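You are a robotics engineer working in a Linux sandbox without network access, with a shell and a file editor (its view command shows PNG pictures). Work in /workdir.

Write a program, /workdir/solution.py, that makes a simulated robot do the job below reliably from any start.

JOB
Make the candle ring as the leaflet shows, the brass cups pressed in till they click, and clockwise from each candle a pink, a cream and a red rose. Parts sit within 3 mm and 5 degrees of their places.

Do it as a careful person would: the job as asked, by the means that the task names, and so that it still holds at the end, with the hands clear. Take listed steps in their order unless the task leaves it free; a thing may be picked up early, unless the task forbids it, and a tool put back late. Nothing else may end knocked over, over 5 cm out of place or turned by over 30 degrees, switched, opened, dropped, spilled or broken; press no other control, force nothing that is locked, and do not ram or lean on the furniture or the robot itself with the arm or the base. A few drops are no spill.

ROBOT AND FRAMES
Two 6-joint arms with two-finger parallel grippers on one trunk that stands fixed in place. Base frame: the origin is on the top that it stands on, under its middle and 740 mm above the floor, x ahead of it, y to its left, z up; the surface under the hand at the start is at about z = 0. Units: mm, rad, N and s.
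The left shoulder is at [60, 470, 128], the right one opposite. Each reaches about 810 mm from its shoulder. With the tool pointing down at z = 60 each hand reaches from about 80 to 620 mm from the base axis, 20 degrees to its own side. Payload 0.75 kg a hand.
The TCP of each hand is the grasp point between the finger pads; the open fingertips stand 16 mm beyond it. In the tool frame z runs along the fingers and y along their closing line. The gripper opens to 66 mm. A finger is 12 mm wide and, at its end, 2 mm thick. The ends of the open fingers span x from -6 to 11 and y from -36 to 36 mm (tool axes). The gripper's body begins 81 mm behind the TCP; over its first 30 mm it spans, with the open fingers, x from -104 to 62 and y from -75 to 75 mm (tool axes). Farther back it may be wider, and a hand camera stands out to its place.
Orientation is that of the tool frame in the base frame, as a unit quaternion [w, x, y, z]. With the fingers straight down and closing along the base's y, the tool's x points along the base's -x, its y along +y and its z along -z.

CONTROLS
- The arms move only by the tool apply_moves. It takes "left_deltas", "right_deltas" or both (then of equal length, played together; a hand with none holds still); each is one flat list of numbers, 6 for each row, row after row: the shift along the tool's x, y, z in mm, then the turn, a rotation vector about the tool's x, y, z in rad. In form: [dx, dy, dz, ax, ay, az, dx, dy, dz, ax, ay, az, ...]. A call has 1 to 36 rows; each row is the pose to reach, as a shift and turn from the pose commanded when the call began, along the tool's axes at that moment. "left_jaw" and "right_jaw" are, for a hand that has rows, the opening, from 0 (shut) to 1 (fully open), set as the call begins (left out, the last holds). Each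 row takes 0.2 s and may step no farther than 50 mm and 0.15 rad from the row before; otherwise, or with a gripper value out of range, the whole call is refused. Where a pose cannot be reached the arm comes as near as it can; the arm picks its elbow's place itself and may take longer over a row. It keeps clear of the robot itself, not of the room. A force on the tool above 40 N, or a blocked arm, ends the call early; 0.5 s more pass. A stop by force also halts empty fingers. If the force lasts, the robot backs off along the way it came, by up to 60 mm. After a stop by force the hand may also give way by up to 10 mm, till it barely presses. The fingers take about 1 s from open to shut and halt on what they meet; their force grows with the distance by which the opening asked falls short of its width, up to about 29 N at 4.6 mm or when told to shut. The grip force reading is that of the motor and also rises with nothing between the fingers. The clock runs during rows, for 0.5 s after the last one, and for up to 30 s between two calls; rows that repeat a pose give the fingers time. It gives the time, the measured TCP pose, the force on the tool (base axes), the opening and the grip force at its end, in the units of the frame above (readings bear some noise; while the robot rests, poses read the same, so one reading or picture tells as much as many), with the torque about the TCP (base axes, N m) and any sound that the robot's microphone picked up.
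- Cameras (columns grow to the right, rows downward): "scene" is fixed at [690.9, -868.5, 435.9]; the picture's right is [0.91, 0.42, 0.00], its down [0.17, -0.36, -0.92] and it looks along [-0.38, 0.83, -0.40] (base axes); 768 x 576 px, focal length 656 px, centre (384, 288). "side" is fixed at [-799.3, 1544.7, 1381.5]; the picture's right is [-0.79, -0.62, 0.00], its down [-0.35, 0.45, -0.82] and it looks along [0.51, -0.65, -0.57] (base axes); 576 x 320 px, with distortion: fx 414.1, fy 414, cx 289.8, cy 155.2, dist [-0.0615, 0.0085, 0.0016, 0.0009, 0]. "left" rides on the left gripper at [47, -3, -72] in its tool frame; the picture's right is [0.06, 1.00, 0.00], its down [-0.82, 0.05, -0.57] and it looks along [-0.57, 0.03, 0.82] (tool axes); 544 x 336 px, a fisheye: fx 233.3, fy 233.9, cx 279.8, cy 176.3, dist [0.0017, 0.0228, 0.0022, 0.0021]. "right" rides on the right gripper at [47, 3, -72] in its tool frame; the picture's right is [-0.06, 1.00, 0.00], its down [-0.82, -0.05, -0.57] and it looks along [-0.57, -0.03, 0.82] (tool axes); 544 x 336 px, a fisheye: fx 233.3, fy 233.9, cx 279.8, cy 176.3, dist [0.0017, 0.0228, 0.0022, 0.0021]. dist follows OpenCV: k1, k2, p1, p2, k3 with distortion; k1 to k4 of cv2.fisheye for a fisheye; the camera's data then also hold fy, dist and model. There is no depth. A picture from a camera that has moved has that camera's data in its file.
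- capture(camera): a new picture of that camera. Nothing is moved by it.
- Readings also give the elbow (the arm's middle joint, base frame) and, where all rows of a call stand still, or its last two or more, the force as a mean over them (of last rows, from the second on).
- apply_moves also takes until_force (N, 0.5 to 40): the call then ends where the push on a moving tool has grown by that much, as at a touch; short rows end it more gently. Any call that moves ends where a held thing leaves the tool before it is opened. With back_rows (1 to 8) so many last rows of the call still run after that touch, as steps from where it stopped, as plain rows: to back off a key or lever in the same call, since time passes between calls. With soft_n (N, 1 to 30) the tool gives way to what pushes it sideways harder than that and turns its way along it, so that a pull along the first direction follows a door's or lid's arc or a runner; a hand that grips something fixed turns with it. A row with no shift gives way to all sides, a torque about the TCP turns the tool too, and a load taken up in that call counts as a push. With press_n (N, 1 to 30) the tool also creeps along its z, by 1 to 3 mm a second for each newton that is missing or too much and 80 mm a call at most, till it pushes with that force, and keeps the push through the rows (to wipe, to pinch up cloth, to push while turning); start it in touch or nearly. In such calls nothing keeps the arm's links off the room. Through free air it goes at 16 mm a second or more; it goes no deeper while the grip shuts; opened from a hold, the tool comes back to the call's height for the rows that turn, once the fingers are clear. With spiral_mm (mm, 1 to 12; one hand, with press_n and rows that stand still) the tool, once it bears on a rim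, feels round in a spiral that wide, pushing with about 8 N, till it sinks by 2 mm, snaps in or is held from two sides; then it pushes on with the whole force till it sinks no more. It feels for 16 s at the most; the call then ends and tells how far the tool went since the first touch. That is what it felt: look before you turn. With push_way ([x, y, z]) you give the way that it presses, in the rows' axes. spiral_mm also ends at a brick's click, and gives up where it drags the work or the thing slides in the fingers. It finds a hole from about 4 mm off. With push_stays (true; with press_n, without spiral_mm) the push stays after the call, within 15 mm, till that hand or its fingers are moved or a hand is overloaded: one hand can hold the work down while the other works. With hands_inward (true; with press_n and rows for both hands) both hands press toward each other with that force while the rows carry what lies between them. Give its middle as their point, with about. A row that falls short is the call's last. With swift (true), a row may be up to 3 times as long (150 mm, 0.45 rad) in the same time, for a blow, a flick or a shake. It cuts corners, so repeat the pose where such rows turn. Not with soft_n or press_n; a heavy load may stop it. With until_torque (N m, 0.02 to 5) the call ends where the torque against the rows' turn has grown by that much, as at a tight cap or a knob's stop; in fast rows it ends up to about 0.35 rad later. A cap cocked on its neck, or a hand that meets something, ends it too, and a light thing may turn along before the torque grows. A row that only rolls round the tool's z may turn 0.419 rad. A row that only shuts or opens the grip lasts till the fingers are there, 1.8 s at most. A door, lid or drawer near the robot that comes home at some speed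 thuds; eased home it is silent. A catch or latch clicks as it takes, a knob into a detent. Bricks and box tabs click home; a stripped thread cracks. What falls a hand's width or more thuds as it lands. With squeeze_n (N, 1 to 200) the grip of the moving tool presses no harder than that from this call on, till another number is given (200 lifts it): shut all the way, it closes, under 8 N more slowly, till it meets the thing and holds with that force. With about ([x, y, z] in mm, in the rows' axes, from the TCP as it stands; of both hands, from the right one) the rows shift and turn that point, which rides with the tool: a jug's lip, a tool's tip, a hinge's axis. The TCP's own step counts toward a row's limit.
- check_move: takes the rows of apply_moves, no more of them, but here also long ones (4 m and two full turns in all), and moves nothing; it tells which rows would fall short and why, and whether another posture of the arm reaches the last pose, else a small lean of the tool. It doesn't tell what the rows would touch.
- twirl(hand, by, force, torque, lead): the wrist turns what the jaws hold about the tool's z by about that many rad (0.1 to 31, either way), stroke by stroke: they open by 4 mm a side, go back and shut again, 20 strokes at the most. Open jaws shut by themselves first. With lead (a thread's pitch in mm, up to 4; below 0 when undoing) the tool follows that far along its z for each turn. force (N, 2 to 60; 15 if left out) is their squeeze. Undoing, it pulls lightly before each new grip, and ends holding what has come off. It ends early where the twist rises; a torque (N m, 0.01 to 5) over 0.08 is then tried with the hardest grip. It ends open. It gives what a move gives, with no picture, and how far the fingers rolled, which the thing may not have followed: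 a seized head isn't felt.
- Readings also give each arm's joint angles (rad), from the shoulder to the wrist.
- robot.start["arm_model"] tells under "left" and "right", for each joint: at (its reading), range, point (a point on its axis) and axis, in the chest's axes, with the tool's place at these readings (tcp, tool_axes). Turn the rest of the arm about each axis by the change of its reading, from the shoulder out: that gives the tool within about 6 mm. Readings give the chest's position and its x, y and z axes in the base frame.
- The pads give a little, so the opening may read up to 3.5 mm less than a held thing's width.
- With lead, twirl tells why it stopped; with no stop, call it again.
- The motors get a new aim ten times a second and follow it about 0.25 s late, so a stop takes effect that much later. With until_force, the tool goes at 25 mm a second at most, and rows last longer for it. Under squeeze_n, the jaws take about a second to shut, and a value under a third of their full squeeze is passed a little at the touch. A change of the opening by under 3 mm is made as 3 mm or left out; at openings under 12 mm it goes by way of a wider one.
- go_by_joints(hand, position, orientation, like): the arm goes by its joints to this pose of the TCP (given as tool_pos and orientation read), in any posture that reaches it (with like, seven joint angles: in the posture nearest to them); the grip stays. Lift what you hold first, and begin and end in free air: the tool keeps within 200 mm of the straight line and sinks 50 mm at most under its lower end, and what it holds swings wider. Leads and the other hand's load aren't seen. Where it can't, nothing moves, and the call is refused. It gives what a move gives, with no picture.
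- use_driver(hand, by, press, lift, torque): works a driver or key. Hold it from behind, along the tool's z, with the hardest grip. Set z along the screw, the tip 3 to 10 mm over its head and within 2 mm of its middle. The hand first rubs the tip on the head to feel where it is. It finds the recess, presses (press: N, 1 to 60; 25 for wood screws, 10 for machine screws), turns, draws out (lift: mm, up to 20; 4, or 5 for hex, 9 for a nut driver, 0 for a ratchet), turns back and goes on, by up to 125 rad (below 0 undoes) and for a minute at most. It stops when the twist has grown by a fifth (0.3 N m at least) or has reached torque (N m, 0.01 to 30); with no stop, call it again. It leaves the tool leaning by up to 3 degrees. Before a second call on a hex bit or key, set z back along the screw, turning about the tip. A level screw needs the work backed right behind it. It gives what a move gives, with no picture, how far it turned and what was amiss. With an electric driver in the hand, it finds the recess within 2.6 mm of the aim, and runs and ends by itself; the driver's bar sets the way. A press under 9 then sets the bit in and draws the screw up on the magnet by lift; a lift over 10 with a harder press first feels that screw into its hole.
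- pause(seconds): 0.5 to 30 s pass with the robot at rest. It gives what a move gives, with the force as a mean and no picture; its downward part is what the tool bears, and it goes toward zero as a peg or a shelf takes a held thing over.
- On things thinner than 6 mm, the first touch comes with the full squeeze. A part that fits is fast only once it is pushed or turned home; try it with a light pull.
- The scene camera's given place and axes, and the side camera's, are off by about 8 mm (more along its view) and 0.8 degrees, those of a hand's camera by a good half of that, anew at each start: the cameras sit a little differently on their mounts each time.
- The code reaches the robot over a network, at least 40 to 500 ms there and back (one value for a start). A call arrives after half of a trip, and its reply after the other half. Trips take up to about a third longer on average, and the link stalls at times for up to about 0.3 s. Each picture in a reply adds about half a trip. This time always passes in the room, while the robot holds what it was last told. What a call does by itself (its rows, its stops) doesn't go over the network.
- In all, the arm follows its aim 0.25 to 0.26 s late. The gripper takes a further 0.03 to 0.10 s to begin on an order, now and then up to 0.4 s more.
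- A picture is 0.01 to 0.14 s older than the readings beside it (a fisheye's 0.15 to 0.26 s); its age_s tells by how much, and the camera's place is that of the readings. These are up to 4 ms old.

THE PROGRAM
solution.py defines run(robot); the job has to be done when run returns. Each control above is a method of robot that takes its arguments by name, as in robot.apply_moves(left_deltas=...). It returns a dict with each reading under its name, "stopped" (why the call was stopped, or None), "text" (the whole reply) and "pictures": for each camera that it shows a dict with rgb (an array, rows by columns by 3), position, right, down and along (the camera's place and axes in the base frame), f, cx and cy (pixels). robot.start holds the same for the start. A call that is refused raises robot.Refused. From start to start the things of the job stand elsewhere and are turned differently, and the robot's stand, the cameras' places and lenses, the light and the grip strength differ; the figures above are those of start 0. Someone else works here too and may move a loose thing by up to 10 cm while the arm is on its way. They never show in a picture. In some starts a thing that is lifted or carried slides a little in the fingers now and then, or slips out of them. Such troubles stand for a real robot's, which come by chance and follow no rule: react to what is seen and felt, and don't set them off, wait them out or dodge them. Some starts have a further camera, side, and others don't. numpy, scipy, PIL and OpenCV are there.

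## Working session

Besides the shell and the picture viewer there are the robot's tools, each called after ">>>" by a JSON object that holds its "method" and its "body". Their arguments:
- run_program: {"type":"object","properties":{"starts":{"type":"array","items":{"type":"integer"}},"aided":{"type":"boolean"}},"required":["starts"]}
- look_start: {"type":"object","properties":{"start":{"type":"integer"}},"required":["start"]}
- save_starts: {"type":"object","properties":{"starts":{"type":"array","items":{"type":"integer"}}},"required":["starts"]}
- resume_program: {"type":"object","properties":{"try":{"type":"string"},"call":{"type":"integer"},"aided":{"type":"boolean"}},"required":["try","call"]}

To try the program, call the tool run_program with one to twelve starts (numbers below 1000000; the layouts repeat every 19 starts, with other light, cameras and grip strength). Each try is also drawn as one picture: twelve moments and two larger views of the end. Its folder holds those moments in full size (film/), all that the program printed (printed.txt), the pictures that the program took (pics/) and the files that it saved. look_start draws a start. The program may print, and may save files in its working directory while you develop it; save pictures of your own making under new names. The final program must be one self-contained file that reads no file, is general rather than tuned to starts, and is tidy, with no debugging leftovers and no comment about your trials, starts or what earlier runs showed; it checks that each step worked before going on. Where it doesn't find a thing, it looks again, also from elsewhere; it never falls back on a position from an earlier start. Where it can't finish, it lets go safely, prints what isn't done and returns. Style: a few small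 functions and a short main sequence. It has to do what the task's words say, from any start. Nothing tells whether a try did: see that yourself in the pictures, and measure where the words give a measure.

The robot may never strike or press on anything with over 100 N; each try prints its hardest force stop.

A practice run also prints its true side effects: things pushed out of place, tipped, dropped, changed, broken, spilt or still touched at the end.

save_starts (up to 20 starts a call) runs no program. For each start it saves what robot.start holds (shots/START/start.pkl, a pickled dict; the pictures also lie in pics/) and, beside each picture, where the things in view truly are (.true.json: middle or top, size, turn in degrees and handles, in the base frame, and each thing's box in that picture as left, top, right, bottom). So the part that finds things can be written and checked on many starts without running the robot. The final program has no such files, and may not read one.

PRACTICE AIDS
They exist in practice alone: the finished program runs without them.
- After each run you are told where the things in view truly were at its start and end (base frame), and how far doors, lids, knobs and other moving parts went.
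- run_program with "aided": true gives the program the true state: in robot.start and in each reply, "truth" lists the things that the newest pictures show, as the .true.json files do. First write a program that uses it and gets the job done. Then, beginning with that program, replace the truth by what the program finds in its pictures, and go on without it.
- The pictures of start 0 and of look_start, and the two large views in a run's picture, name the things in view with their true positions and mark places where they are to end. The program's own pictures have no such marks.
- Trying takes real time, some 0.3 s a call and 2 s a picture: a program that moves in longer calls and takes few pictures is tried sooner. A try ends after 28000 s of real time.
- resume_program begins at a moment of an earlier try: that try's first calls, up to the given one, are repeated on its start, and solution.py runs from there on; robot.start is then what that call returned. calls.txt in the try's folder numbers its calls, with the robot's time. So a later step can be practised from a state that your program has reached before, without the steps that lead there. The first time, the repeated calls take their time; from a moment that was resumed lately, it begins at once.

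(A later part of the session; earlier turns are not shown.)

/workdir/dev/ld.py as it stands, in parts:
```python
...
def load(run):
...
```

View /workdir/start0/pics/000_scene.png

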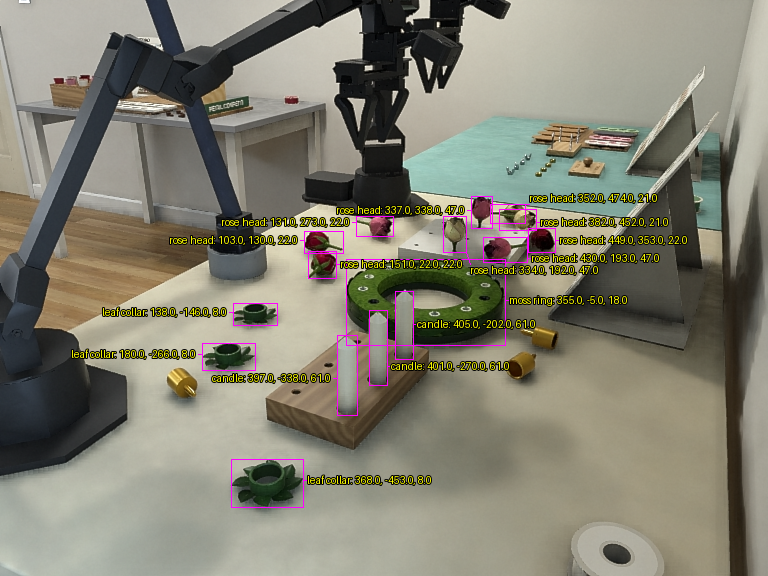

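```bash
cd /workdir/dev; cat e8.py e9.py e10.py e11.py x_col.py sh.py sheet.py; cat o1.txt o2.txt | cut -c1-330
```

```text
def run(robot):
    D, link, left, right = restore(robot, '006_start0')
    ring = D['ring']
    try:
        TAG[0] = 'cup'; P = right; M = cup_model()
        G = lambda b: tool(np.array([540.5, -139.7, 21 + b]), np.radians(72 + 180)) @ pose(np.eye(3), [-2.5, 0, 0])
        go(P, G(100)); P.line(G(0)); P.settle(G(0), within=1.5)
        jaw(P, 0, squeeze_n=20); P.line(G(150))
        L = handover2(right, left, np.pi / 2, np.array([2.5, 0, 8]), .55, M, 16, 13, 200)
        h = hole_at(ring, 0); tip = carry(L, [0, 0, 22]); print('hole', h)
        I = lambda z: place_pose(L, 22, h + [0, 0, z], 1.0)
        go(P, I(80)); measure(P, [P.look()], M, P.here() @ L)
        P.line(I(15)); P.settle(I(15), tip, .6); measure(P, [P.look()], M, P.here() @ L)
        P.line(I(3)); P.settle(I(3), tip, .6); snap(P); info(P, 'hover')
        for z in (-4, -10, -15, -19, -22, -26, -30, -36):
            P.line(I(z), step=4); info(P, (z, carry(P.here(), tip) - h)); snap(P)
        link.call('capture', camera='scene')
        jaw(P, 45); P.line(shifted(P.here(), [0, 0, 50])); snap(P); link.call('capture', camera='scene')
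        home(right)
        TAG[0] = 'probe'
        for r in (130, 150, 170, 190, 210, 240):
            for tilt in (0, -.3):
                out = ''
                for roll in (-2.4, -1.6, -.8, 0, .8, 1.6, 2.4):
                    T = tool([60 + r * .7, -470 + r * .714, 21], .795, tilt, roll)
                    t = link.robot.check_move(right_deltas=delta(right.aim, T).tolist())['text']
                    out += ' ok' if 'body' not in t and 'short' not in t else ' B' if 'body' in t else ' s'
                print(r, tilt, out, ik('right', T)[1:5])
        print(t)
    finally:
        dump(robot, ring=ring)
def run(robot):
    D, link, left, right = restore(robot, '006_start0')
    ring = D['ring']; P = right; h = hole_at(ring, 0); tip = np.array([10.6, .7, 17.1]) + 22 * np.array([.49, 0, .87])
    try:
        info(P, carry(P.here(), tip) - h)
        for f in (8, 15, 22, 30):
            way = P.aim[:3, :3].T @ -EZ
            r = link.call('apply_moves', right_deltas=[0.] * 6 * 12, press_n=f, push_way=way.tolist(), push_stays=True)
            info(P, (f, carry(P.here(), tip) - h)); snap(P); print(r['time'], r['text'].split('chest axes')[1][50:])
        r = link.call('pause', seconds=1); info(P)
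        P.sync(); info(P, carry(P.here(), tip) - h)
        jaw(P, 45); P.line(shifted(P.here(), [0, 0, 50])); snap(P); link.call('capture', camera='scene')
    finally:
        dump(robot, ring=ring)
def stand(p, az, tilt, pad=PAD):
    return tool(p, az, tilt) @ motion([*-pad, 0, 0, 0])
def run(robot):
    D, link, left, right = restore(robot, '006_start0')
    ring = np.array([370.6, 4.3, D['ring'][2] + np.radians(4)]); P = right; M = cup_model()
    try:
        h = hole_at(ring, 0)
        def cup():
            go(P, stand(h + [0, 0, 75], 1.0, .55)); v = P.look()
            T, q = fit_outline([v], M[:1], along(h, -EZ), np.array([10, 10, .3, .005, .005, .01])); print('cup', T[:3, 3], q); return T[:3, 3]
        h = cup()
        TAG[0] = 'collar'
        c = np.array([182.6, -266.7, 0]); pad = np.array([2.5, 0, 11])
        G = lambda z: stand(c + [0, 0, z], 1.2, .55, pad)
        go(P, G(90), jaw=46); snap(P); P.line(G(45)); snap(P); P.line(G(13)); P.settle(G(13), pad, .8, 1); snap(P); info(P)
        jaw(P, 0, squeeze_n=8); snap(P)
        L = inv(P.here()) @ along(c, -EZ); L[1, 3] = 0
        P.line(G(90)); snap(P)
        I = lambda z: place_pose(L, 0, h + [0, 0, z], 1.0); tip = L[:3, 3]
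        go(P, I(70)); snap(P); P.line(I(33)); P.settle(I(33), tip, .6); snap(P)
        for z in (22, 14, 5):
            P.line(I(z), step=4); info(P, (z, carry(P.here(), tip) - h)); snap(P)
        jaw(P, 44); snap(P); P.line(shifted(P.here(), [0, 0, 50])); snap(P); link.call('capture', camera='scene')
        h = cup()
        TAG[0] = 'candle'
        c = np.array([407.6, -202.7, 6])
        G = lambda z, b=0: stand(c + [0, 0, z], .1, .55, PAD + [0, 0, b])
        go(P, G(120, 50), jaw=40); snap(P); P.line(G(75, 40)); snap(P); P.line(G(75)); P.settle(G(75), PAD, .8); snap(P)
        jaw(P, 0, squeeze_n=12)
        L = inv(P.here()) @ along(c, -EZ); L[1, 3] = 0
        for z in (80, 90, 105): P.line(G(z), step=6); info(P, (z, carry(P.here(), PAD) - c))
        P.line(G(170)); snap(P)
        I = lambda z: place_pose(L, 0, h + [0, 0, z], 1.0); tip = L[:3, 3]
        go(P, I(70)); snap(P); P.line(I(33)); P.settle(I(33), tip, .6); snap(P)
        for z in (22, 14, 5, 0, -6):
            P.line(I(z), step=4); info(P, (z, carry(P.here(), tip) - h)); snap(P)
        jaw(P, 40); P.line(P.here() @ motion([0, 0, -50, 0, 0, 0])); snap(P); link.call('capture', camera='scene')
    finally:
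        dump(robot, ring=ring)
def retrack(v, ring):
    H = [(k, rim_centre(v, hole_at(ring, k))) for k in range(12)]
    H = [(k, p) for k, p in H if p is not None]
    if not H: print('no holes'); return ring
    K = np.array([k for k, p in H]); Q = np.array([p for k, p in H])
    x = least_squares(lambda x: np.r_[(hole_at(ring + x * [1, 1, .01], K) - Q)[:, :2].ravel() / .3, x / 3], np.zeros(3)).x
    print('ring', K, x); return ring + x * [1, 1, .01]
def run(robot):
    D, link, left, right = restore(robot, '006_start0')
    ring = np.array([369.8, 3.6, D['ring'][2] + np.radians(4.5)]); P = left; M = rose_model()
    ROOM.append(solid(spot(464, 10), 0, 152, 12))
    try:
        right.line(shifted(right.here(), [0, 0, 60])); home(right)
        for c, az, k, depths in (((153.6, 21.3), -83, 3, (-4, -10, -16, -22, -28, -34, -40, -46)), ((105.6, 129.3), -14, 11, (-5, -12))):
            TAG[0] = 'rose%d' % k
            a = np.array([np.cos(np.radians(az)), np.sin(np.radians(az)), 0]); B = along([*c, 21], a)
            def G(b):
                a = B[:3, 2]
                return tool(B[:3, 3] - 18 * a + [0, 0, 4 + b], np.arctan2(a[1], a[0])) @ motion([-2.5, 0, 0, 0, 0, 0])
            go(P, G(70), jaw=62); B, q = fit_outline([P.look()], M, B, np.array([8, 8, 8, .3, .3, .01])); print(B[:3, 3], B[:3, 2], q)
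            P.line(G(0)); P.settle(G(0), within=1.5); jaw(P, 0, squeeze_n=6); P.line(G(120))
            L = handover2(left, right, -np.pi / 2, np.array([2.5, 0, 4]), .65, M, 20, 24, 6)
            tip = carry(L, [0, 0, 42])
            I = lambda z: place_pose(L, 42, hole_at(ring, k) + [0, 0, z], -1.1 if k == 3 else -.5)
            go(P, I(60)); v = P.look(); ring = retrack(v, ring); measure(P, [v], M, P.here() @ L)
            P.line(I(15)); v = P.look(); ring = retrack(v, ring)
            P.line(I(3)); P.settle(I(3), tip, .6); snap(P); info(P, 'hover')
            for z in depths:
                P.line(I(z), step=4); info(P, (z, carry(P.here(), tip) - hole_at(ring, k))); snap(P)
            jaw(P, 54); snap(P); P.line(shifted(P.here(), [0, 0, 60])); snap(P); link.call('capture', camera='scene')
    finally:
        dump(robot, ring=ring)
def draw(v, T, pieces, half=70, scale=3, mid=0):
    c = v.pixels(T[:3, 3] + T[:3, 2] * mid).round().astype(int)
    im = cv2.getRectSubPix(v.rgb, (2 * half + 1, 2 * half + 1), (float(c[0]), float(c[1]))); im = cv2.resize(im, None, fx=scale, fy=scale, interpolation=cv2.INTER_CUBIC)
    for _, P, _ in pieces:
        X, N = outline(v.T[:3, 3], carry(T, P))
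        for u in (v.pixels(X) - c + half + .5) * scale - .5:
            cv2.circle(im, tuple((u * 8).round().astype(int)), 6, (0, 255, 255), -1, cv2.LINE_AA, 3)
    return im
from ld import *
run=sys.argv[1]
D=pickle.load(open(f'/workdir/runs/{run}/log.pkl','rb'))
a,b=(int(sys.argv[2]),int(sys.argv[3])) if len(sys.argv)>3 else (0,99999)
cols=int(sys.argv[4]) if len(sys.argv)>4 else 3
ims=[];lab=[]
for i,e in enumerate(D['log']):
    if e['name']=='capture' and a<=i<=b:
        c=e['args']['camera']; im=e['reply']['pictures'][c]['rgb']
        if c not in SIDE: im=cv2.resize(im,(544,408))[30:366]
        ims.append(im); lab.append(f"{i} {c} {e['tag']}")
print(len(ims))
sheet(ims,'/workdir/v/a.png',cols,lab,scale=min(1,3/cols))
import sys, pickle, cv2, numpy as np
def sheet(ims, fn, cols=3, labels=None, scale=1):
    out=[]
    h=max(i.shape[0] for i in ims); w=max(i.shape[1] for i in ims)
    for k,im in enumerate(ims):
        if im.ndim==2: im=np.dstack([im]*3)
        o=np.zeros((h,w,3),np.uint8); o[:im.shape[0],:im.shape[1]]=im[:,:,::-1]
        if scale!=1: o=cv2.resize(o,None,fx=scale,fy=scale,interpolation=cv2.INTER_CUBIC if scale>1 else cv2.INTER_AREA)
        if labels is not None: cv2.putText(o,str(labels[k]),(4,16),0,.5,(0,0,0),3); cv2.putText(o,str(labels[k]),(4,16),0,.5,(0,255,255),1)
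        out.append(o)
    while len(out)%cols: out.append(out[0]*0)
    cv2.imwrite(fn,np.vstack([np.hstack(out[i:i+cols]) for i in range(0,len(out),cols)]))
def pics(run):
    L=pickle.load(open(f'/workdir/runs/{run}/log.pkl','rb'))
    return L,[(i,e,c,p) for i,e in enumerate(L) if e['name']=='capture' for c,p in e['reply']['pictures'].items()]
0 rack 0.75 (338 263 -90.0) block 0.49 (365 -268 -3.0) leaflet 0.48 (575 245 -4.5) 4
   cup  | 1.28 [554 -49  13] 0.01 | 1.28 [ 180 -355   13] 0.00 | 1.25 [ 541 -138   13] -0.01   collar  | 1.48 | 1.43 | 1.28   candle  | 1.03 | 0.94 | 0.90   red rose  | 1.53 | 1.42 | 1.41   cream rose  | 1.26 1mm 178d | 1.02 | 0.93   pink rose  | 1.52 | 1.49 | 1.13 | 0.58 766mm 41d
1 rack 0.82 (338 263 -90.0) block 0.46 (386 -280 3.0) leaflet 0.50 (587 167 1.5) 4
   cup  | 1.28 [ 168 -180   14] -0.04 | 1.26 [576 -93  13] -0.01 | 1.18 [ 583 -214   12] 0.01   collar  | 1.35 | 1.19 | 1.16   candle  | 0.96 | 0.94 | 0.87   red rose  | 1.52 | 1.47 | 1.15 6mm 3d   cream rose  | 1.35 | 1.12 | 1.05   pink rose  | 1.48 | 1.37 | 1.15 4mm 11d | 0.55 696mm 99d
2 rack 1.00 (332 266 -90.0) block 0.49 (380 -286 3.0) leaflet 0.55 (137 -607 -90.0) 4
   cup  | 1.26 [ 278 -328   11] 0.02 | 1.23 [ 653 -171   12] 0.05 | 1.20 [ 500 -426   11] 0.05   collar  | 1.41 | 1.35 | 1.33   candle  | 0.97 | 0.89 | 0.88   red rose  | 1.46 | 1.42 | 1.41   cream rose  | 1.28 | 1.16 | 0.96 4mm 14d   pink rose  | 1.50 | 1.48 | 1.40 | 0.54 702mm 154d | 0.50 708mm 140d | 0.43 693mm 125d
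3 rack 0.61 (287 215 -90.0) block 0.54 (347 -322 0.0) leaflet 0.49 (527 194 -3.0) 4
   cup  | 1.36 [ 220 -381   15] -0.04 | 1.31 [ 240 -209   13] 0.03 | 1.29 [ 485 -189   13] -0.01   collar  | 1.30 | 1.13 | 1.12   candle  | 0.89 | 0.81 | 0.72   red rose  | 1.45 | 1.43 | 1.34   cream rose  | 1.26 | 1.14 | 1.00 | 0.90 45mm 10d   pink rose  | 1.51 | 1.44 | 1.17 | 0.66 729mm 93d
4 rack 1.01 (332 266 -90.0) block 0.47 (389 -274 0.0) leaflet 0.48 (557 197 1.5) 4
   cup  | 1.31 [ 542 -141   12] 0.04 | 1.26 [ 317 -220   14] -0.01 | 1.21 [ 451 -406   12] -0.01   collar  | 1.37 | 1.35 | 0.91   candle  | 1.02 | 0.96 | 0.93   red rose  | 1.46 | 1.37 | 1.35   cream rose  | 1.17 | 1.16 | 1.14 5mm 9d | 0.64 42mm 59d   pink rose  | 1.43 | 1.40 | 1.39 | 0.56 756mm 47d
5 rack 1.09 (338 266 -90.0) block 0.42 (395 -271 -1.5) leaflet 0.55 (563 194 1.5) 4
   cup  | 1.38 [ 280 -504   13] -0.01 | 1.27 [ 544 -252   13] 0.00 | 1.24 [ 418 -438   12] -0.02   collar  | 1.29 | 1.13 | 0.88   candle  | 1.02 | 0.98 | 0.88   red rose  | 1.52 | 1.36 | 1.15   cream rose  | 1.41 | 1.39 | 1.28 | 0.39 234mm 112d   pink rose  | 1.52 | 1.51 | 1.48 | 0.54 713mm 133d
6 rack 1.09 (335 266 -90.0) block 0.47 (362 -265 13.5) leaflet 0.52 (575 224 1.5) 3
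   cup  | 1.35 [ 429 -467   13] -0.03 | 1.22 [ 340 -451   13] -0.04 | 1.20 [ 639 -105   13] -0.03   collar  | 1.40 | 1.18 | 0.94   candle  | 0.95 | 0.93 | 0.90   red rose  | 1.49 | 1.42 | 1.13   cream rose  | 1.41 | 1.32 | 1.29   pink rose  | 1.52 | 1.48 | 1.46 | 0.57 681mm 68d
7 rack 1.03 (338 260 -90.0) block 0.47 (392 -280 -1.5) leaflet 0.52 (593 233 0.0) 4
   cup  | 1.34 [ 334 -474   14] 0.00 | 1.32 [ 480 -174   13] -0.05 | 1.30 [ 187 -316   13] -0.00   collar  | 1.35 | 1.27 | 0.95   candle  | 1.03 | 0.93 | 0.90   red rose  | 1.31 | 1.17 11mm 34d | 1.15   cream rose  | 1.33 | 1.19 | 1.00 7mm 17d   pink rose  | 1.36 | 1.34 | 1.22 | 0.60 741mm 88d
8 rack 1.13 (332 263 -90.0) block 0.49 (389 -277 0.0) leaflet 0.55 (578 209 -1.5) 4
   cup  | 1.29 [ 123 -134   14] -0.01 | 1.25 [ 509 -379   12] 0.01 | 1.25 [ 499 -257   12] 0.03   collar  | 1.47 | 1.24 | 1.09   candle  | 1.10 | 1.02 | 1.02   red rose  | 1.46 | 1.46 | 1.43   cream rose  | 1.40 | 1.36 | 1.23   pink rose  | 1.52 | 1.47 | 1.46 2mm 120d | 0.55 728mm 42d
9 rack 1.02 (338 266 -90.0) block 0.46 (395 -274 0.0) leaflet 0.53 (146 -607 -90.0) 4
   cup  | 1.38 [ 123 -184   13] -0.00 | 1.34 [ 543 -160   13] 0.00 | 1.33 [ 353 -436   13] 0.02   collar  | 1.32 | 1.31 | 1.17   candle  | 1.04 | 0.98 | 0.94   red rose  | 1.49 | 1.37 | 1.14   cream rose  | 1.27 | 1.24 | 1.17   pink rose  | 1.56 | 1.52 | 1.49 2mm 179d | 0.55 704mm 38d | 0.54 743mm 134d
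10 rack 0.93 (284 218 -90.0) block 0.51 (329 -319 0.0) leaflet 0.50 (518 164 -3.0) 4
   cup  | 1.34 [ 324 -453   12] -0.01 | 1.28 [ 456 -447   12] 0.02 | 1.27 [ 516 -160   13] 0.02   collar  | 1.44 | 1.27 | 1.12   candle  | 0.95 | 0.93 | 0.91   red rose  | 1.46 | 1.43 | 1.14   cream rose  | 1.20 | 1.13 | 1.11   pink rose  | 1.47 | 1.42 | 1.15 | 0.72 54mm 4d | 0.61 767mm 76d | 0.50 770mm 25d
11 rack 0.90 (332 224 -90.0) block 0.46 (344 -319 -16.5) leaflet 0.54 (569 188 4.5) 4
   cup  | 1.38 [146 -84  13] -0.02 | 1.26 [ 593 -276   11] -0.01 | 1.24 [ 275 -544   14] 0.03   collar  | 1.33 | 1.30 8mm 4d | 1.09   candle  | 1.02 | 0.90 | 0.89   red rose  | 1.43 10mm 5d | 1.41 9mm 9d | 1.39 10mm 1d   cream rose  | 1.15 | 1.14 7mm 7d | 0.98 4mm 10d   pink rose  | 1.55 | 1.53 5mm 11d | 1.26 3mm 146d | 0.53 656
12 rack 0.93 (338 266 -87.0) block 0.51 (383 -265 -1.5) leaflet 0.54 (581 224 -1.5) 4
   cup  | 1.29 [ 127 -307   14] -0.04 | 1.28 [ 398 -425   13] 0.00 | 1.24 [ 568 -153   13] -0.07   collar  | 1.27 | 1.26 | 1.04   candle  | 1.01 | 0.99 | 0.96   red rose  | 1.43 | 1.41 | 1.38   cream rose  | 1.43 | 1.33 7mm 2d | 1.06 | 0.44 658mm 112d | 0.36 204mm 136d   pink rose  | 1.48 | 1.45 | 1.42 | 0.55 457mm 32d | 0.50 46
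13 rack 0.97 (338 266 -90.0) block 0.46 (398 -271 1.5) leaflet 0.58 (146 -604 -90.0) 4
   cup  | 1.35 [ 207 -169   12] -0.04 | 1.32 [ 548 -308   13] 0.03 | 1.31 [531 -34  13] -0.04   collar  | 1.38 | 1.02 | 0.91   candle  | 0.93 | 0.89 | 0.86   red rose  | 1.41 | 1.38 | 1.26   cream rose  | 1.26 | 1.26 | 1.19 7mm 2d   pink rose  | 1.48 | 1.46 | 1.45 | 0.54 636mm 6d | 0.53 676mm 128d
14 rack 0.89 (332 263 -90.0) block 0.51 (359 -310 -1.5) leaflet 0.51 (572 200 -3.0) 4
   cup  | 1.30 [ 391 -163   14] 0.00 | 1.28 [ 557 -278   13] -0.00 | 1.26 [ 563 -119   14] -0.06   collar  | 1.28 | 1.22 | 1.07   candle  | 0.87 | 0.83 | 0.82   red rose  | 1.41 | 1.13 | 1.10 4mm 10d   cream rose  | 1.22 | 1.16 | 1.06   pink rose  | 1.55 | 1.52 | 1.49 | 0.60 765mm 91d
15 rack 0.78 (287 212 -1.5) block 0.48 (338 -328 0.0) leaflet 0.47 (512 119 0.0) 4
   cup  | 1.34 [ 438 -425   12] -0.00 | 1.31 [ 339 -533   12] 0.10 | 1.30 [ 243 -250   13] -0.01   collar  | 1.32 | 1.11 | 0.90   candle  | 0.94 | 0.92 | 0.91   red rose  | 1.46 | 1.44 | 1.42 5mm 10d   cream rose  | 1.28 6mm 2d | 1.23 8mm 2d | 1.10   pink rose  | 1.46 | 1.46 | 1.45 | 0.53 731mm 123d
16 rack 1.00 (287 215 -90.0) block 0.52 (344 -322 0.0) leaflet 0.54 (524 161 1.5) 3
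   cup  | 1.33 [ 441 -262   14] -0.05 | 1.27 [ 218 -216   13] 0.00 | 1.17 [ 563 -220   12] 0.03   collar  | 1.31 | 1.21 | 0.62   candle  | 0.97 | 0.93 | 0.91   red rose  | 1.46 | 1.40 | 1.19   cream rose  | 1.36 | 1.24 3mm 10d | 0.81   pink rose  | 1.48 | 1.45 | 1.16 | 0.53 762mm 48d
17 rack 0.86 (281 212 -90.0) block 0.48 (335 -310 1.5) leaflet 0.49 (521 113 0.0) 4
   cup  | 1.39 [ 453 -374   12] 0.00 | 1.33 [ 153 -208   12] -0.07 | 1.31 [ 522 -171   12] -0.02   collar  | 1.24 | 1.18 | 0.42   candle  | 0.85 | 0.84 | 0.76   red rose  | 1.45 | 1.43 4mm 17d | 1.12   cream rose  | 1.25 | 1.22 | 1.20   pink rose  | 1.53 | 1.50 | 1.44 | 0.63 720mm 44d | 0.46 713mm 86d
18 rack 0.70 (332 365 -90.0) block 0.27 (476 -133 18.0) leaflet 0.49 (572 290 4.5) 4
   cup  | 1.24 [567 -18  13] 0.01 | 1.10 [ 469 -322   12] 0.08 | 0.39 [ 396 -356    6] 0.75   collar  | 1.15 | 1.11 | 1.00   candle  | 0.65 | 0.47 | 0.31 91mm 0d   red rose  | 1.41 | 1.29 | 1.23   cream rose  | 1.17 | 1.10 | 1.02   pink rose  | 1.51 | 1.41 | 1.29
```

```bash
cd /workdir; df -h . | tail -1; du -sh runs; ls runs/015_start0 runs/015_start0/pics | head -30; head -5 runs/015_start0/calls.txt; cat runs/015_start0/pics/$(ls runs/015_start0/pics | grep json | head -1); rm -f dev/cal_003_start*.pkl dev/ortho.pkl dev/res.pkl
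cd dev; python - <<'E'
from ld import *
for s in range(19):
    S=pickle.load(open(f'seen/{s}.pkl','rb')); print(s,S['ring'],end=' | ')
D=pickle.load(open('/workdir/runs/015_start0/log.pkl','rb'))
e=[e for e in D['log'] if e['name']=='capture'][0]; print(e['reply']['pictures']['left'].keys()); print(e['reply']['text'])
e=[e for e in D['log'] if e['name']=='apply_moves'][0]; print(e['reply'].keys()); print(e['reply']['text'])
E
```

```text
/dev/vda        252G  2.9G   79G   4% /
1.3G	runs
runs/015_start0:
calls.txt
film
film.png
log.pkl
pics
printed.txt
solution.py

runs/015_start0/pics:
000_left.json
000_left.png
000_right.json
000_right.png
000_scene.json
000_scene.png
000_side.json
000_side.png
008_left.json
008_left.png
010_left.json
010_left.png
013_left.json
013_left.png
015_left.json
015_left.png
018_left.json
018_left.png
020_left.json
020_left.png
1 0.9 s go_by_joints
2 3.8 s apply_moves
3 4.9 s go_by_joints
4 8.9 s apply_moves
5 15.0 s apply_moves
{"position": [238.6, 207.1, 387.0], "right": [-0.06, 0.9981, 0.0086], "down": [0.8202, 0.0444, 0.5703], "along": [0.5689, 0.0412, -0.8214], "f": 233.3, "cx": 279.8, "cy": 176.3, "fy": 233.9, "dist": [0.0017, 0.0228, 0.0022, 0.0021], "model": "fisheye", "age_s": 0.205}0 [357.25  -5.83  -0.  ] | 1 [381.19  -4.97  -0.02] | 2 [388.02   0.46   0.01] | 3 [317.73 -48.19  -0.04] | 4 [352.    -4.29   0.  ] | 5 [372.58 -30.23   0.03] | 6 [372.74   2.24   0.09] | 7 [355.88  -9.79  -0.01] | 8 [373.31 -37.91   0.07] | 9 [358.17  -4.5   -0.  ] | 10 [319.7  -32.67  -0.13] | 11 [355.15 -46.56   0.02] | 12 [348.98 -23.97   0.06] | 13 [343.59   0.27   0.04] | 14 [374.99   7.93   0.87] | 15 [294.3  -68.49   0.02] | 16 [307.21 -55.04  -0.  ] | 17 [300.86 -56.7    0.  ] | 18 [354.43  96.74   0.01] | dict_keys(['position', 'right', 'down',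 'along', 'f', 'cx', 'cy', 'fy', 'dist', 'model', 'age_s', 'rgb'])
taken
dict_keys(['stopped', 'text', 'time', 'left_tool_pos', 'left_orientation', 'left_ft_force', 'left_moment', 'left_finger_gap', 'left_finger_force', 'left_joint angles', 'left_elbow', 'right_tool_pos', 'right_orientation', 'right_ft_force', 'right_moment', 'right_finger_gap', 'right_finger_force', 'right_joint angles', 'right_elbow', "left joints allow a turn about the tool's z of", 'chest position', 'chest axes', 'pictures'])
time: 3.8
left_tool_pos: [299.4, 398.1, 250.6]
left_orientation: [0.002, 0.002, 1.0, 0.0]
left_ft_force: [1.4, -0.7, 1.6]
left_moment: [-0.02, 0.09, 0.0]
left_finger_gap: 66.0
left_finger_force: 0.1
left_joint angles: [0.293, -0.36, 0.0, 1.862, -0.002, 1.637, 0.29]
left_elbow: [12.0, 484.1, 429.9]
right_tool_pos: [286.0, -47.1, 269.3]
right_orientation: [-0.004, -0.002, 1.0, -0.006]
right_ft_force: [4.4, 7.1, 3.9]
right_moment: [-0.21, 0.06, -0.01]
right_finger_gap: 66.0
right_finger_force: 0.2
right_joint angles: [1.079, 0.539, 0.0, 0.642, 0.002, 1.976, 1.077]
right_elbow: [157.2, -289.0, 354.9]
left joints allow a turn about the tool's z of: [3.316, -2.618]
chest position: [-0.0, 0.1, 128.3]
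chest axes: [[1.0, 0.0, 0.0], [0.0, 1.0, 0.0], [0.0, 0.0, 1.0]]
```

```bash
cd /workdir; cat runs/010_start0/printed.txt | cut -c1-170 | sed -n 1,45p; grep -v settle runs/012_start0/printed.txt | cut -c1-170 | head -30;  grep -v settle runs/013_start0/printed.txt | cut -c1-170 | head -40
```

```text
   travel right [94.03 60.66] 1 37.14077732109993
   settle [-0.18 -0.58  0.66  0.13 -0.05  0.15]
cup right jaw 0 -> 25.9 18.2 124.0
   travel right [58.05 73.31] 1 37.141512069099065
   travel left [93.86 32.32] 1 12.322346881293754
  held [15.31  0.69  9.31] phi 87.2 side 0.1 [0.62 0.49 0.45 0.77]
   travel left [33.6  22.42] 43 0.09781925379990497
   settle [-0.13 -1.38  0.56 -0.04  0.02  0.05]
   settle [ 0.15  0.01  1.76 -0.33 -0.17  0.42]
cup left jaw 0 -> 6.8 24.3 149.9
cup right jaw 62 -> 61.9 0.0 152.2
   travel right [35.65 64.02] 1 2.36184081390115
  held [13.72 -1.81 70.14] phi 30.7 side 0.9 [0.87 0.  ]
   settle [-0.9   0.19 -0.79  0.02  0.11  0.09]
  held [11.49 -0.85 17.18] phi 29.6 side -0.0 [0.88 0.  ]
cup right jaw 0 -> 25.9 28.9 163.5
cup left jaw 30 -> 29.6 0.1 164.9
   travel left [40.83 46.04] 2 1.3129134832188285
  held [ 9.24  0.94 18.72] phi 30.9 side -1.2 [0.58 0.44 0.42 0.79]
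  held [ 9.14  0.98 18.75] phi 31.5 side -1.3 [0.58 0.44 0.48 0.78]
   travel left [46.54 94.68] 1 26.540564176842686
hole [452.53  -5.99  36.  ]
   travel right [71.45 64.14] 1 38.787532413486616
  held [10.57  0.61 17.19] phi 30.3 side 0.5 [0.73 0.47]
   settle [-1.22 -0.78 -1.8  -0.11  0.08  0.2 ]
   settle [-0.12 -0.91 -0.1  -0.15 -0.03  0.01]
   settle [-0.17 -0.63 -0.1  -0.05  0.02  0.04]
   settle [-0.28 -0.39  0.01  0.    0.05 -0.16]
  held [10.63  0.69 17.08] phi 28.7 side 0.2 [0.68 0.45]
   settle [ 0.21  0.37 -0.92 -0.09  0.15 -0.11]
   43 hover F [2.7, 1.8, 0.4] gap 25.9 28.8 stop None
   44 (-4, array([-1.32, -0.7 , -5.38])) F [-0.3, 0.0, -0.1] gap 25.9 29.4 stop None
   46 (-10, array([ 0.62,  0.75, -7.17])) F [0.2, 1.4, -0.5] gap 25.9 29.1 stop None
   48 (-15, array([ 0.88,  1.99, -9.36])) F [3.5, 3.8, 3.4] gap 25.9 29.2 stop None
   50 (-19, array([  0.34,   2.26, -12.85])) F [0.3, 0.7, 2.5] gap 25.9 29.0 stop None
   52 (-22, array([  0.28,   2.14, -15.25])) F [-3.3, -2.2, -0.1] gap 25.9 29.2 stop None
   54 (-26, array([  1.04,   3.48, -16.04])) F [-1.9, -1.5, 2.0] gap 25.9 28.8 stop None
   56 (-30, array([  2.1 ,   4.61, -16.82])) F [-1.5, -0.9, 5.5] gap 25.9 29.2 stop None
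   58 (-36, array([  2.72,   5.63, -17.29])) F [0.2, 0.5, 8.7] gap 25.9 28.9 stop None
cup right jaw 45 -> 44.9 0.0 222.0
   travel right [57.69 94.26] 1 37.6911072622315
130 0  s B B B B B B [-0.51  2.8  -0.    0.85]
130 -0.3  s B B ok B B B [-0.24  2.64  0.    1.04]
150 0  s B B ok B B B [-0.42  2.75 -0.    0.82]
150 -0.3  s ok ok ok B ok ok [-0.17  2.58  0.    1.04]
   travel right [46.07 59.99] 1 26.06864601998076
cup [464.59  10.17  35.99] [[0.96]]
   travel right [60.1  65.75] 1 40.103891504193086
   14  F [0.1, 0.3, -0.6] gap 44.9 0.1 stop None
collar right jaw 0 -> 33.1 7.7 259.3
   travel right [64.29 60.91] 1 40.909824498324355
   30 (22, array([-0.45, -0.54, 21.74])) F [-4.7, -4.6, -1.8] gap 33.0 7.4 stop None
   32 (14, array([ 0.68,  0.12, 13.45])) F [2.7, 2.5, -0.5] gap 33.0 7.2 stop None
   34 (5, array([ 0.08, -0.03,  3.86])) F [2.0, 1.9, 0.7] gap 33.0 7.0 stop None
collar right jaw 44 -> 43.9 0.0 285.7
   travel right [58.66 60.08] 1 38.66032284342438
cup [464.01  10.09  36.03] [[0.56]]
   travel right [59.95 39.91] 1 15.52542527904265
candle right jaw 0 -> 19.2 10.5 304.6
   52 (80, array([-1.54, -0.45, 76.43])) F [-1.6, -1.6, -2.3] gap 19.2 11.1 stop None
   53 (90, array([-0.01,  0.15, 87.21])) F [0.8, 1.3, -1.0] gap 19.2 10.8 stop None
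   54 (105, array([ -0.42,   0.27, 103.09])) F [0.6, 0.3, -2.3] gap 19.2 10.8 stop None
   travel right [43.49 60.5 ] 1 23.48743985540959
   63 (22, array([ 0.74,  0.23, 21.24])) F [-0.6, 0.0, -1.2] gap 19.2 10.9 stop None
   65 (14, array([ 1.4 ,  0.04, 12.64])) F [3.8, 4.9, 0.5] gap 19.2 10.6 stop None
   67 (5, array([0.64, 0.9 , 4.44])) F [6.5, 7.2, 3.9] gap 19.2 11.0 stop None
   69 (0, array([2.16, 2.65, 4.22])) F [-0.6, -0.7, 1.9] gap 19.2 11.0 stop None
   71 (-6, array([3.55, 5.68, 3.92])) F [7.5, 9.7, 9.0] gap 19.2 10.6 stop None
candle right jaw 40 -> 40.3 0.1 334.4
[154.79  20.18  19.98] [ 0.12 -0.99 -0.06] [[0.99 0.89]]
rose3 left jaw 0 -> 35.8 4.2 357.9
  held [-13.75   2.07   4.51] phi -89.1 side -0.2 [0.84 0.45 0.39 0.91]
   travel right [24.78 33.17] 8 4.77821662778107
rose3 right jaw 0 -> 3.9 15.0 379.2
rose3 left jaw 62 -> 62.0 0.1 380.6
  held [18.59  4.24 74.74] phi 42.0 side -0.6 [0.96 0.21]
  held [19.42  3.85 19.08] phi 37.9 side -0.9 [1.   0.29]
rose3 left jaw 0 -> 41.0 7.6 396.7
rose3 right jaw 30 -> 29.8 0.1 398.6
  held [17.18  1.54 18.3 ] phi 37.2 side 0.7 [0.82 0.47 0.53 0.92]
  held [17.28  1.54 18.06] phi 37.0 side 0.5 [0.82 0.48 0.54 0.92]
no holes
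  held [17.22  1.44 26.11] phi 36.9 side 0.3 [0.96 0.93]
ring [1 2 3] [ 1.06  1.07 -0.71]
   49 hover F [-1.4, 3.7, -1.9] gap 36.1 4.9 stop None
   50 (-4, array([-0.04,  0.21, -6.12])) F [-3.0, 5.7, -3.2] gap 36.1 5.4 stop None
   52 (-10, array([  0.65,   0.01, -10.51])) F [-4.3, 7.1, -2.7] gap 36.1 5.3 stop None
   54 (-16, array([ -0.22,   0.22, -17.42])) F [-2.9, 5.4, -3.1] gap 36.1 5.1 stop None
   56 (-22, array([  0.49,   0.42, -23.41])) F [-2.0, 5.0, -2.1] gap 36.1 4.8 stop None
   58 (-28, array([  1.11,  -0.79, -26.4 ])) F [-3.6, 3.5, -0.5] gap 36.1 5.0 stop None
   60 (-34, array([  1.23,  -1.43, -29.  ])) F [2.3, -4.9, 2.6] gap 34.8 3.7 stop None
   62 (-40, array([  1.53,  -2.69, -31.09])) F [2.8, -2.7, 2.8] gap 34.1 3.9 stop None
   64 (-46, array([  1.52,  -2.47, -35.29])) F [-2.9, 4.1, 3.6] gap 33.4 4.9 stop None
rose3 left jaw 54 -> 54.2 0.0 459.6
[107.81 130.18  20.2 ] [ 0.97 -0.25 -0.06] [[0.99 0.89]]
rose11 left jaw 0 -> 35.9 5.3 474.5
  held [-14.43   2.48   5.62] phi -89.1 side -0.6 [0.85 0.44 0.48 0.83]
   travel right [26.02 34.34] 8 5.822580510788853
rose11 right jaw 0 -> 3.8 15.7 500.2
rose11 left jaw 62 -> 62.4 0.2 501.6
  held [17.22  3.46 75.05] phi 41.8 side -2.7 [0.96 0.2 ]
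  held [17.42  3.15 19.52] phi 36.7 side -1.8 [0.99 0.27]
rose11 left jaw 0 -> 41.1 4.4 519.1
rose11 right jaw 30 -> 29.8 0.0 521.1
  held [17.24  1.44 20.04] phi 36.8 side 2.3 [0.94 0.49 0.55 0.8 ]
  held [17.3   1.47 19.87] phi 36.9 side 2.3 [0.94 0.49 0.56 0.81]
ring [1 2] [ 1.28  1.05 -1.22]
  held [15.24  1.31 25.16] phi 35.6 side 0.9 [0.97 0.89]
ring [ 1  2 11] [-1.54 -1.13  1.32]
```

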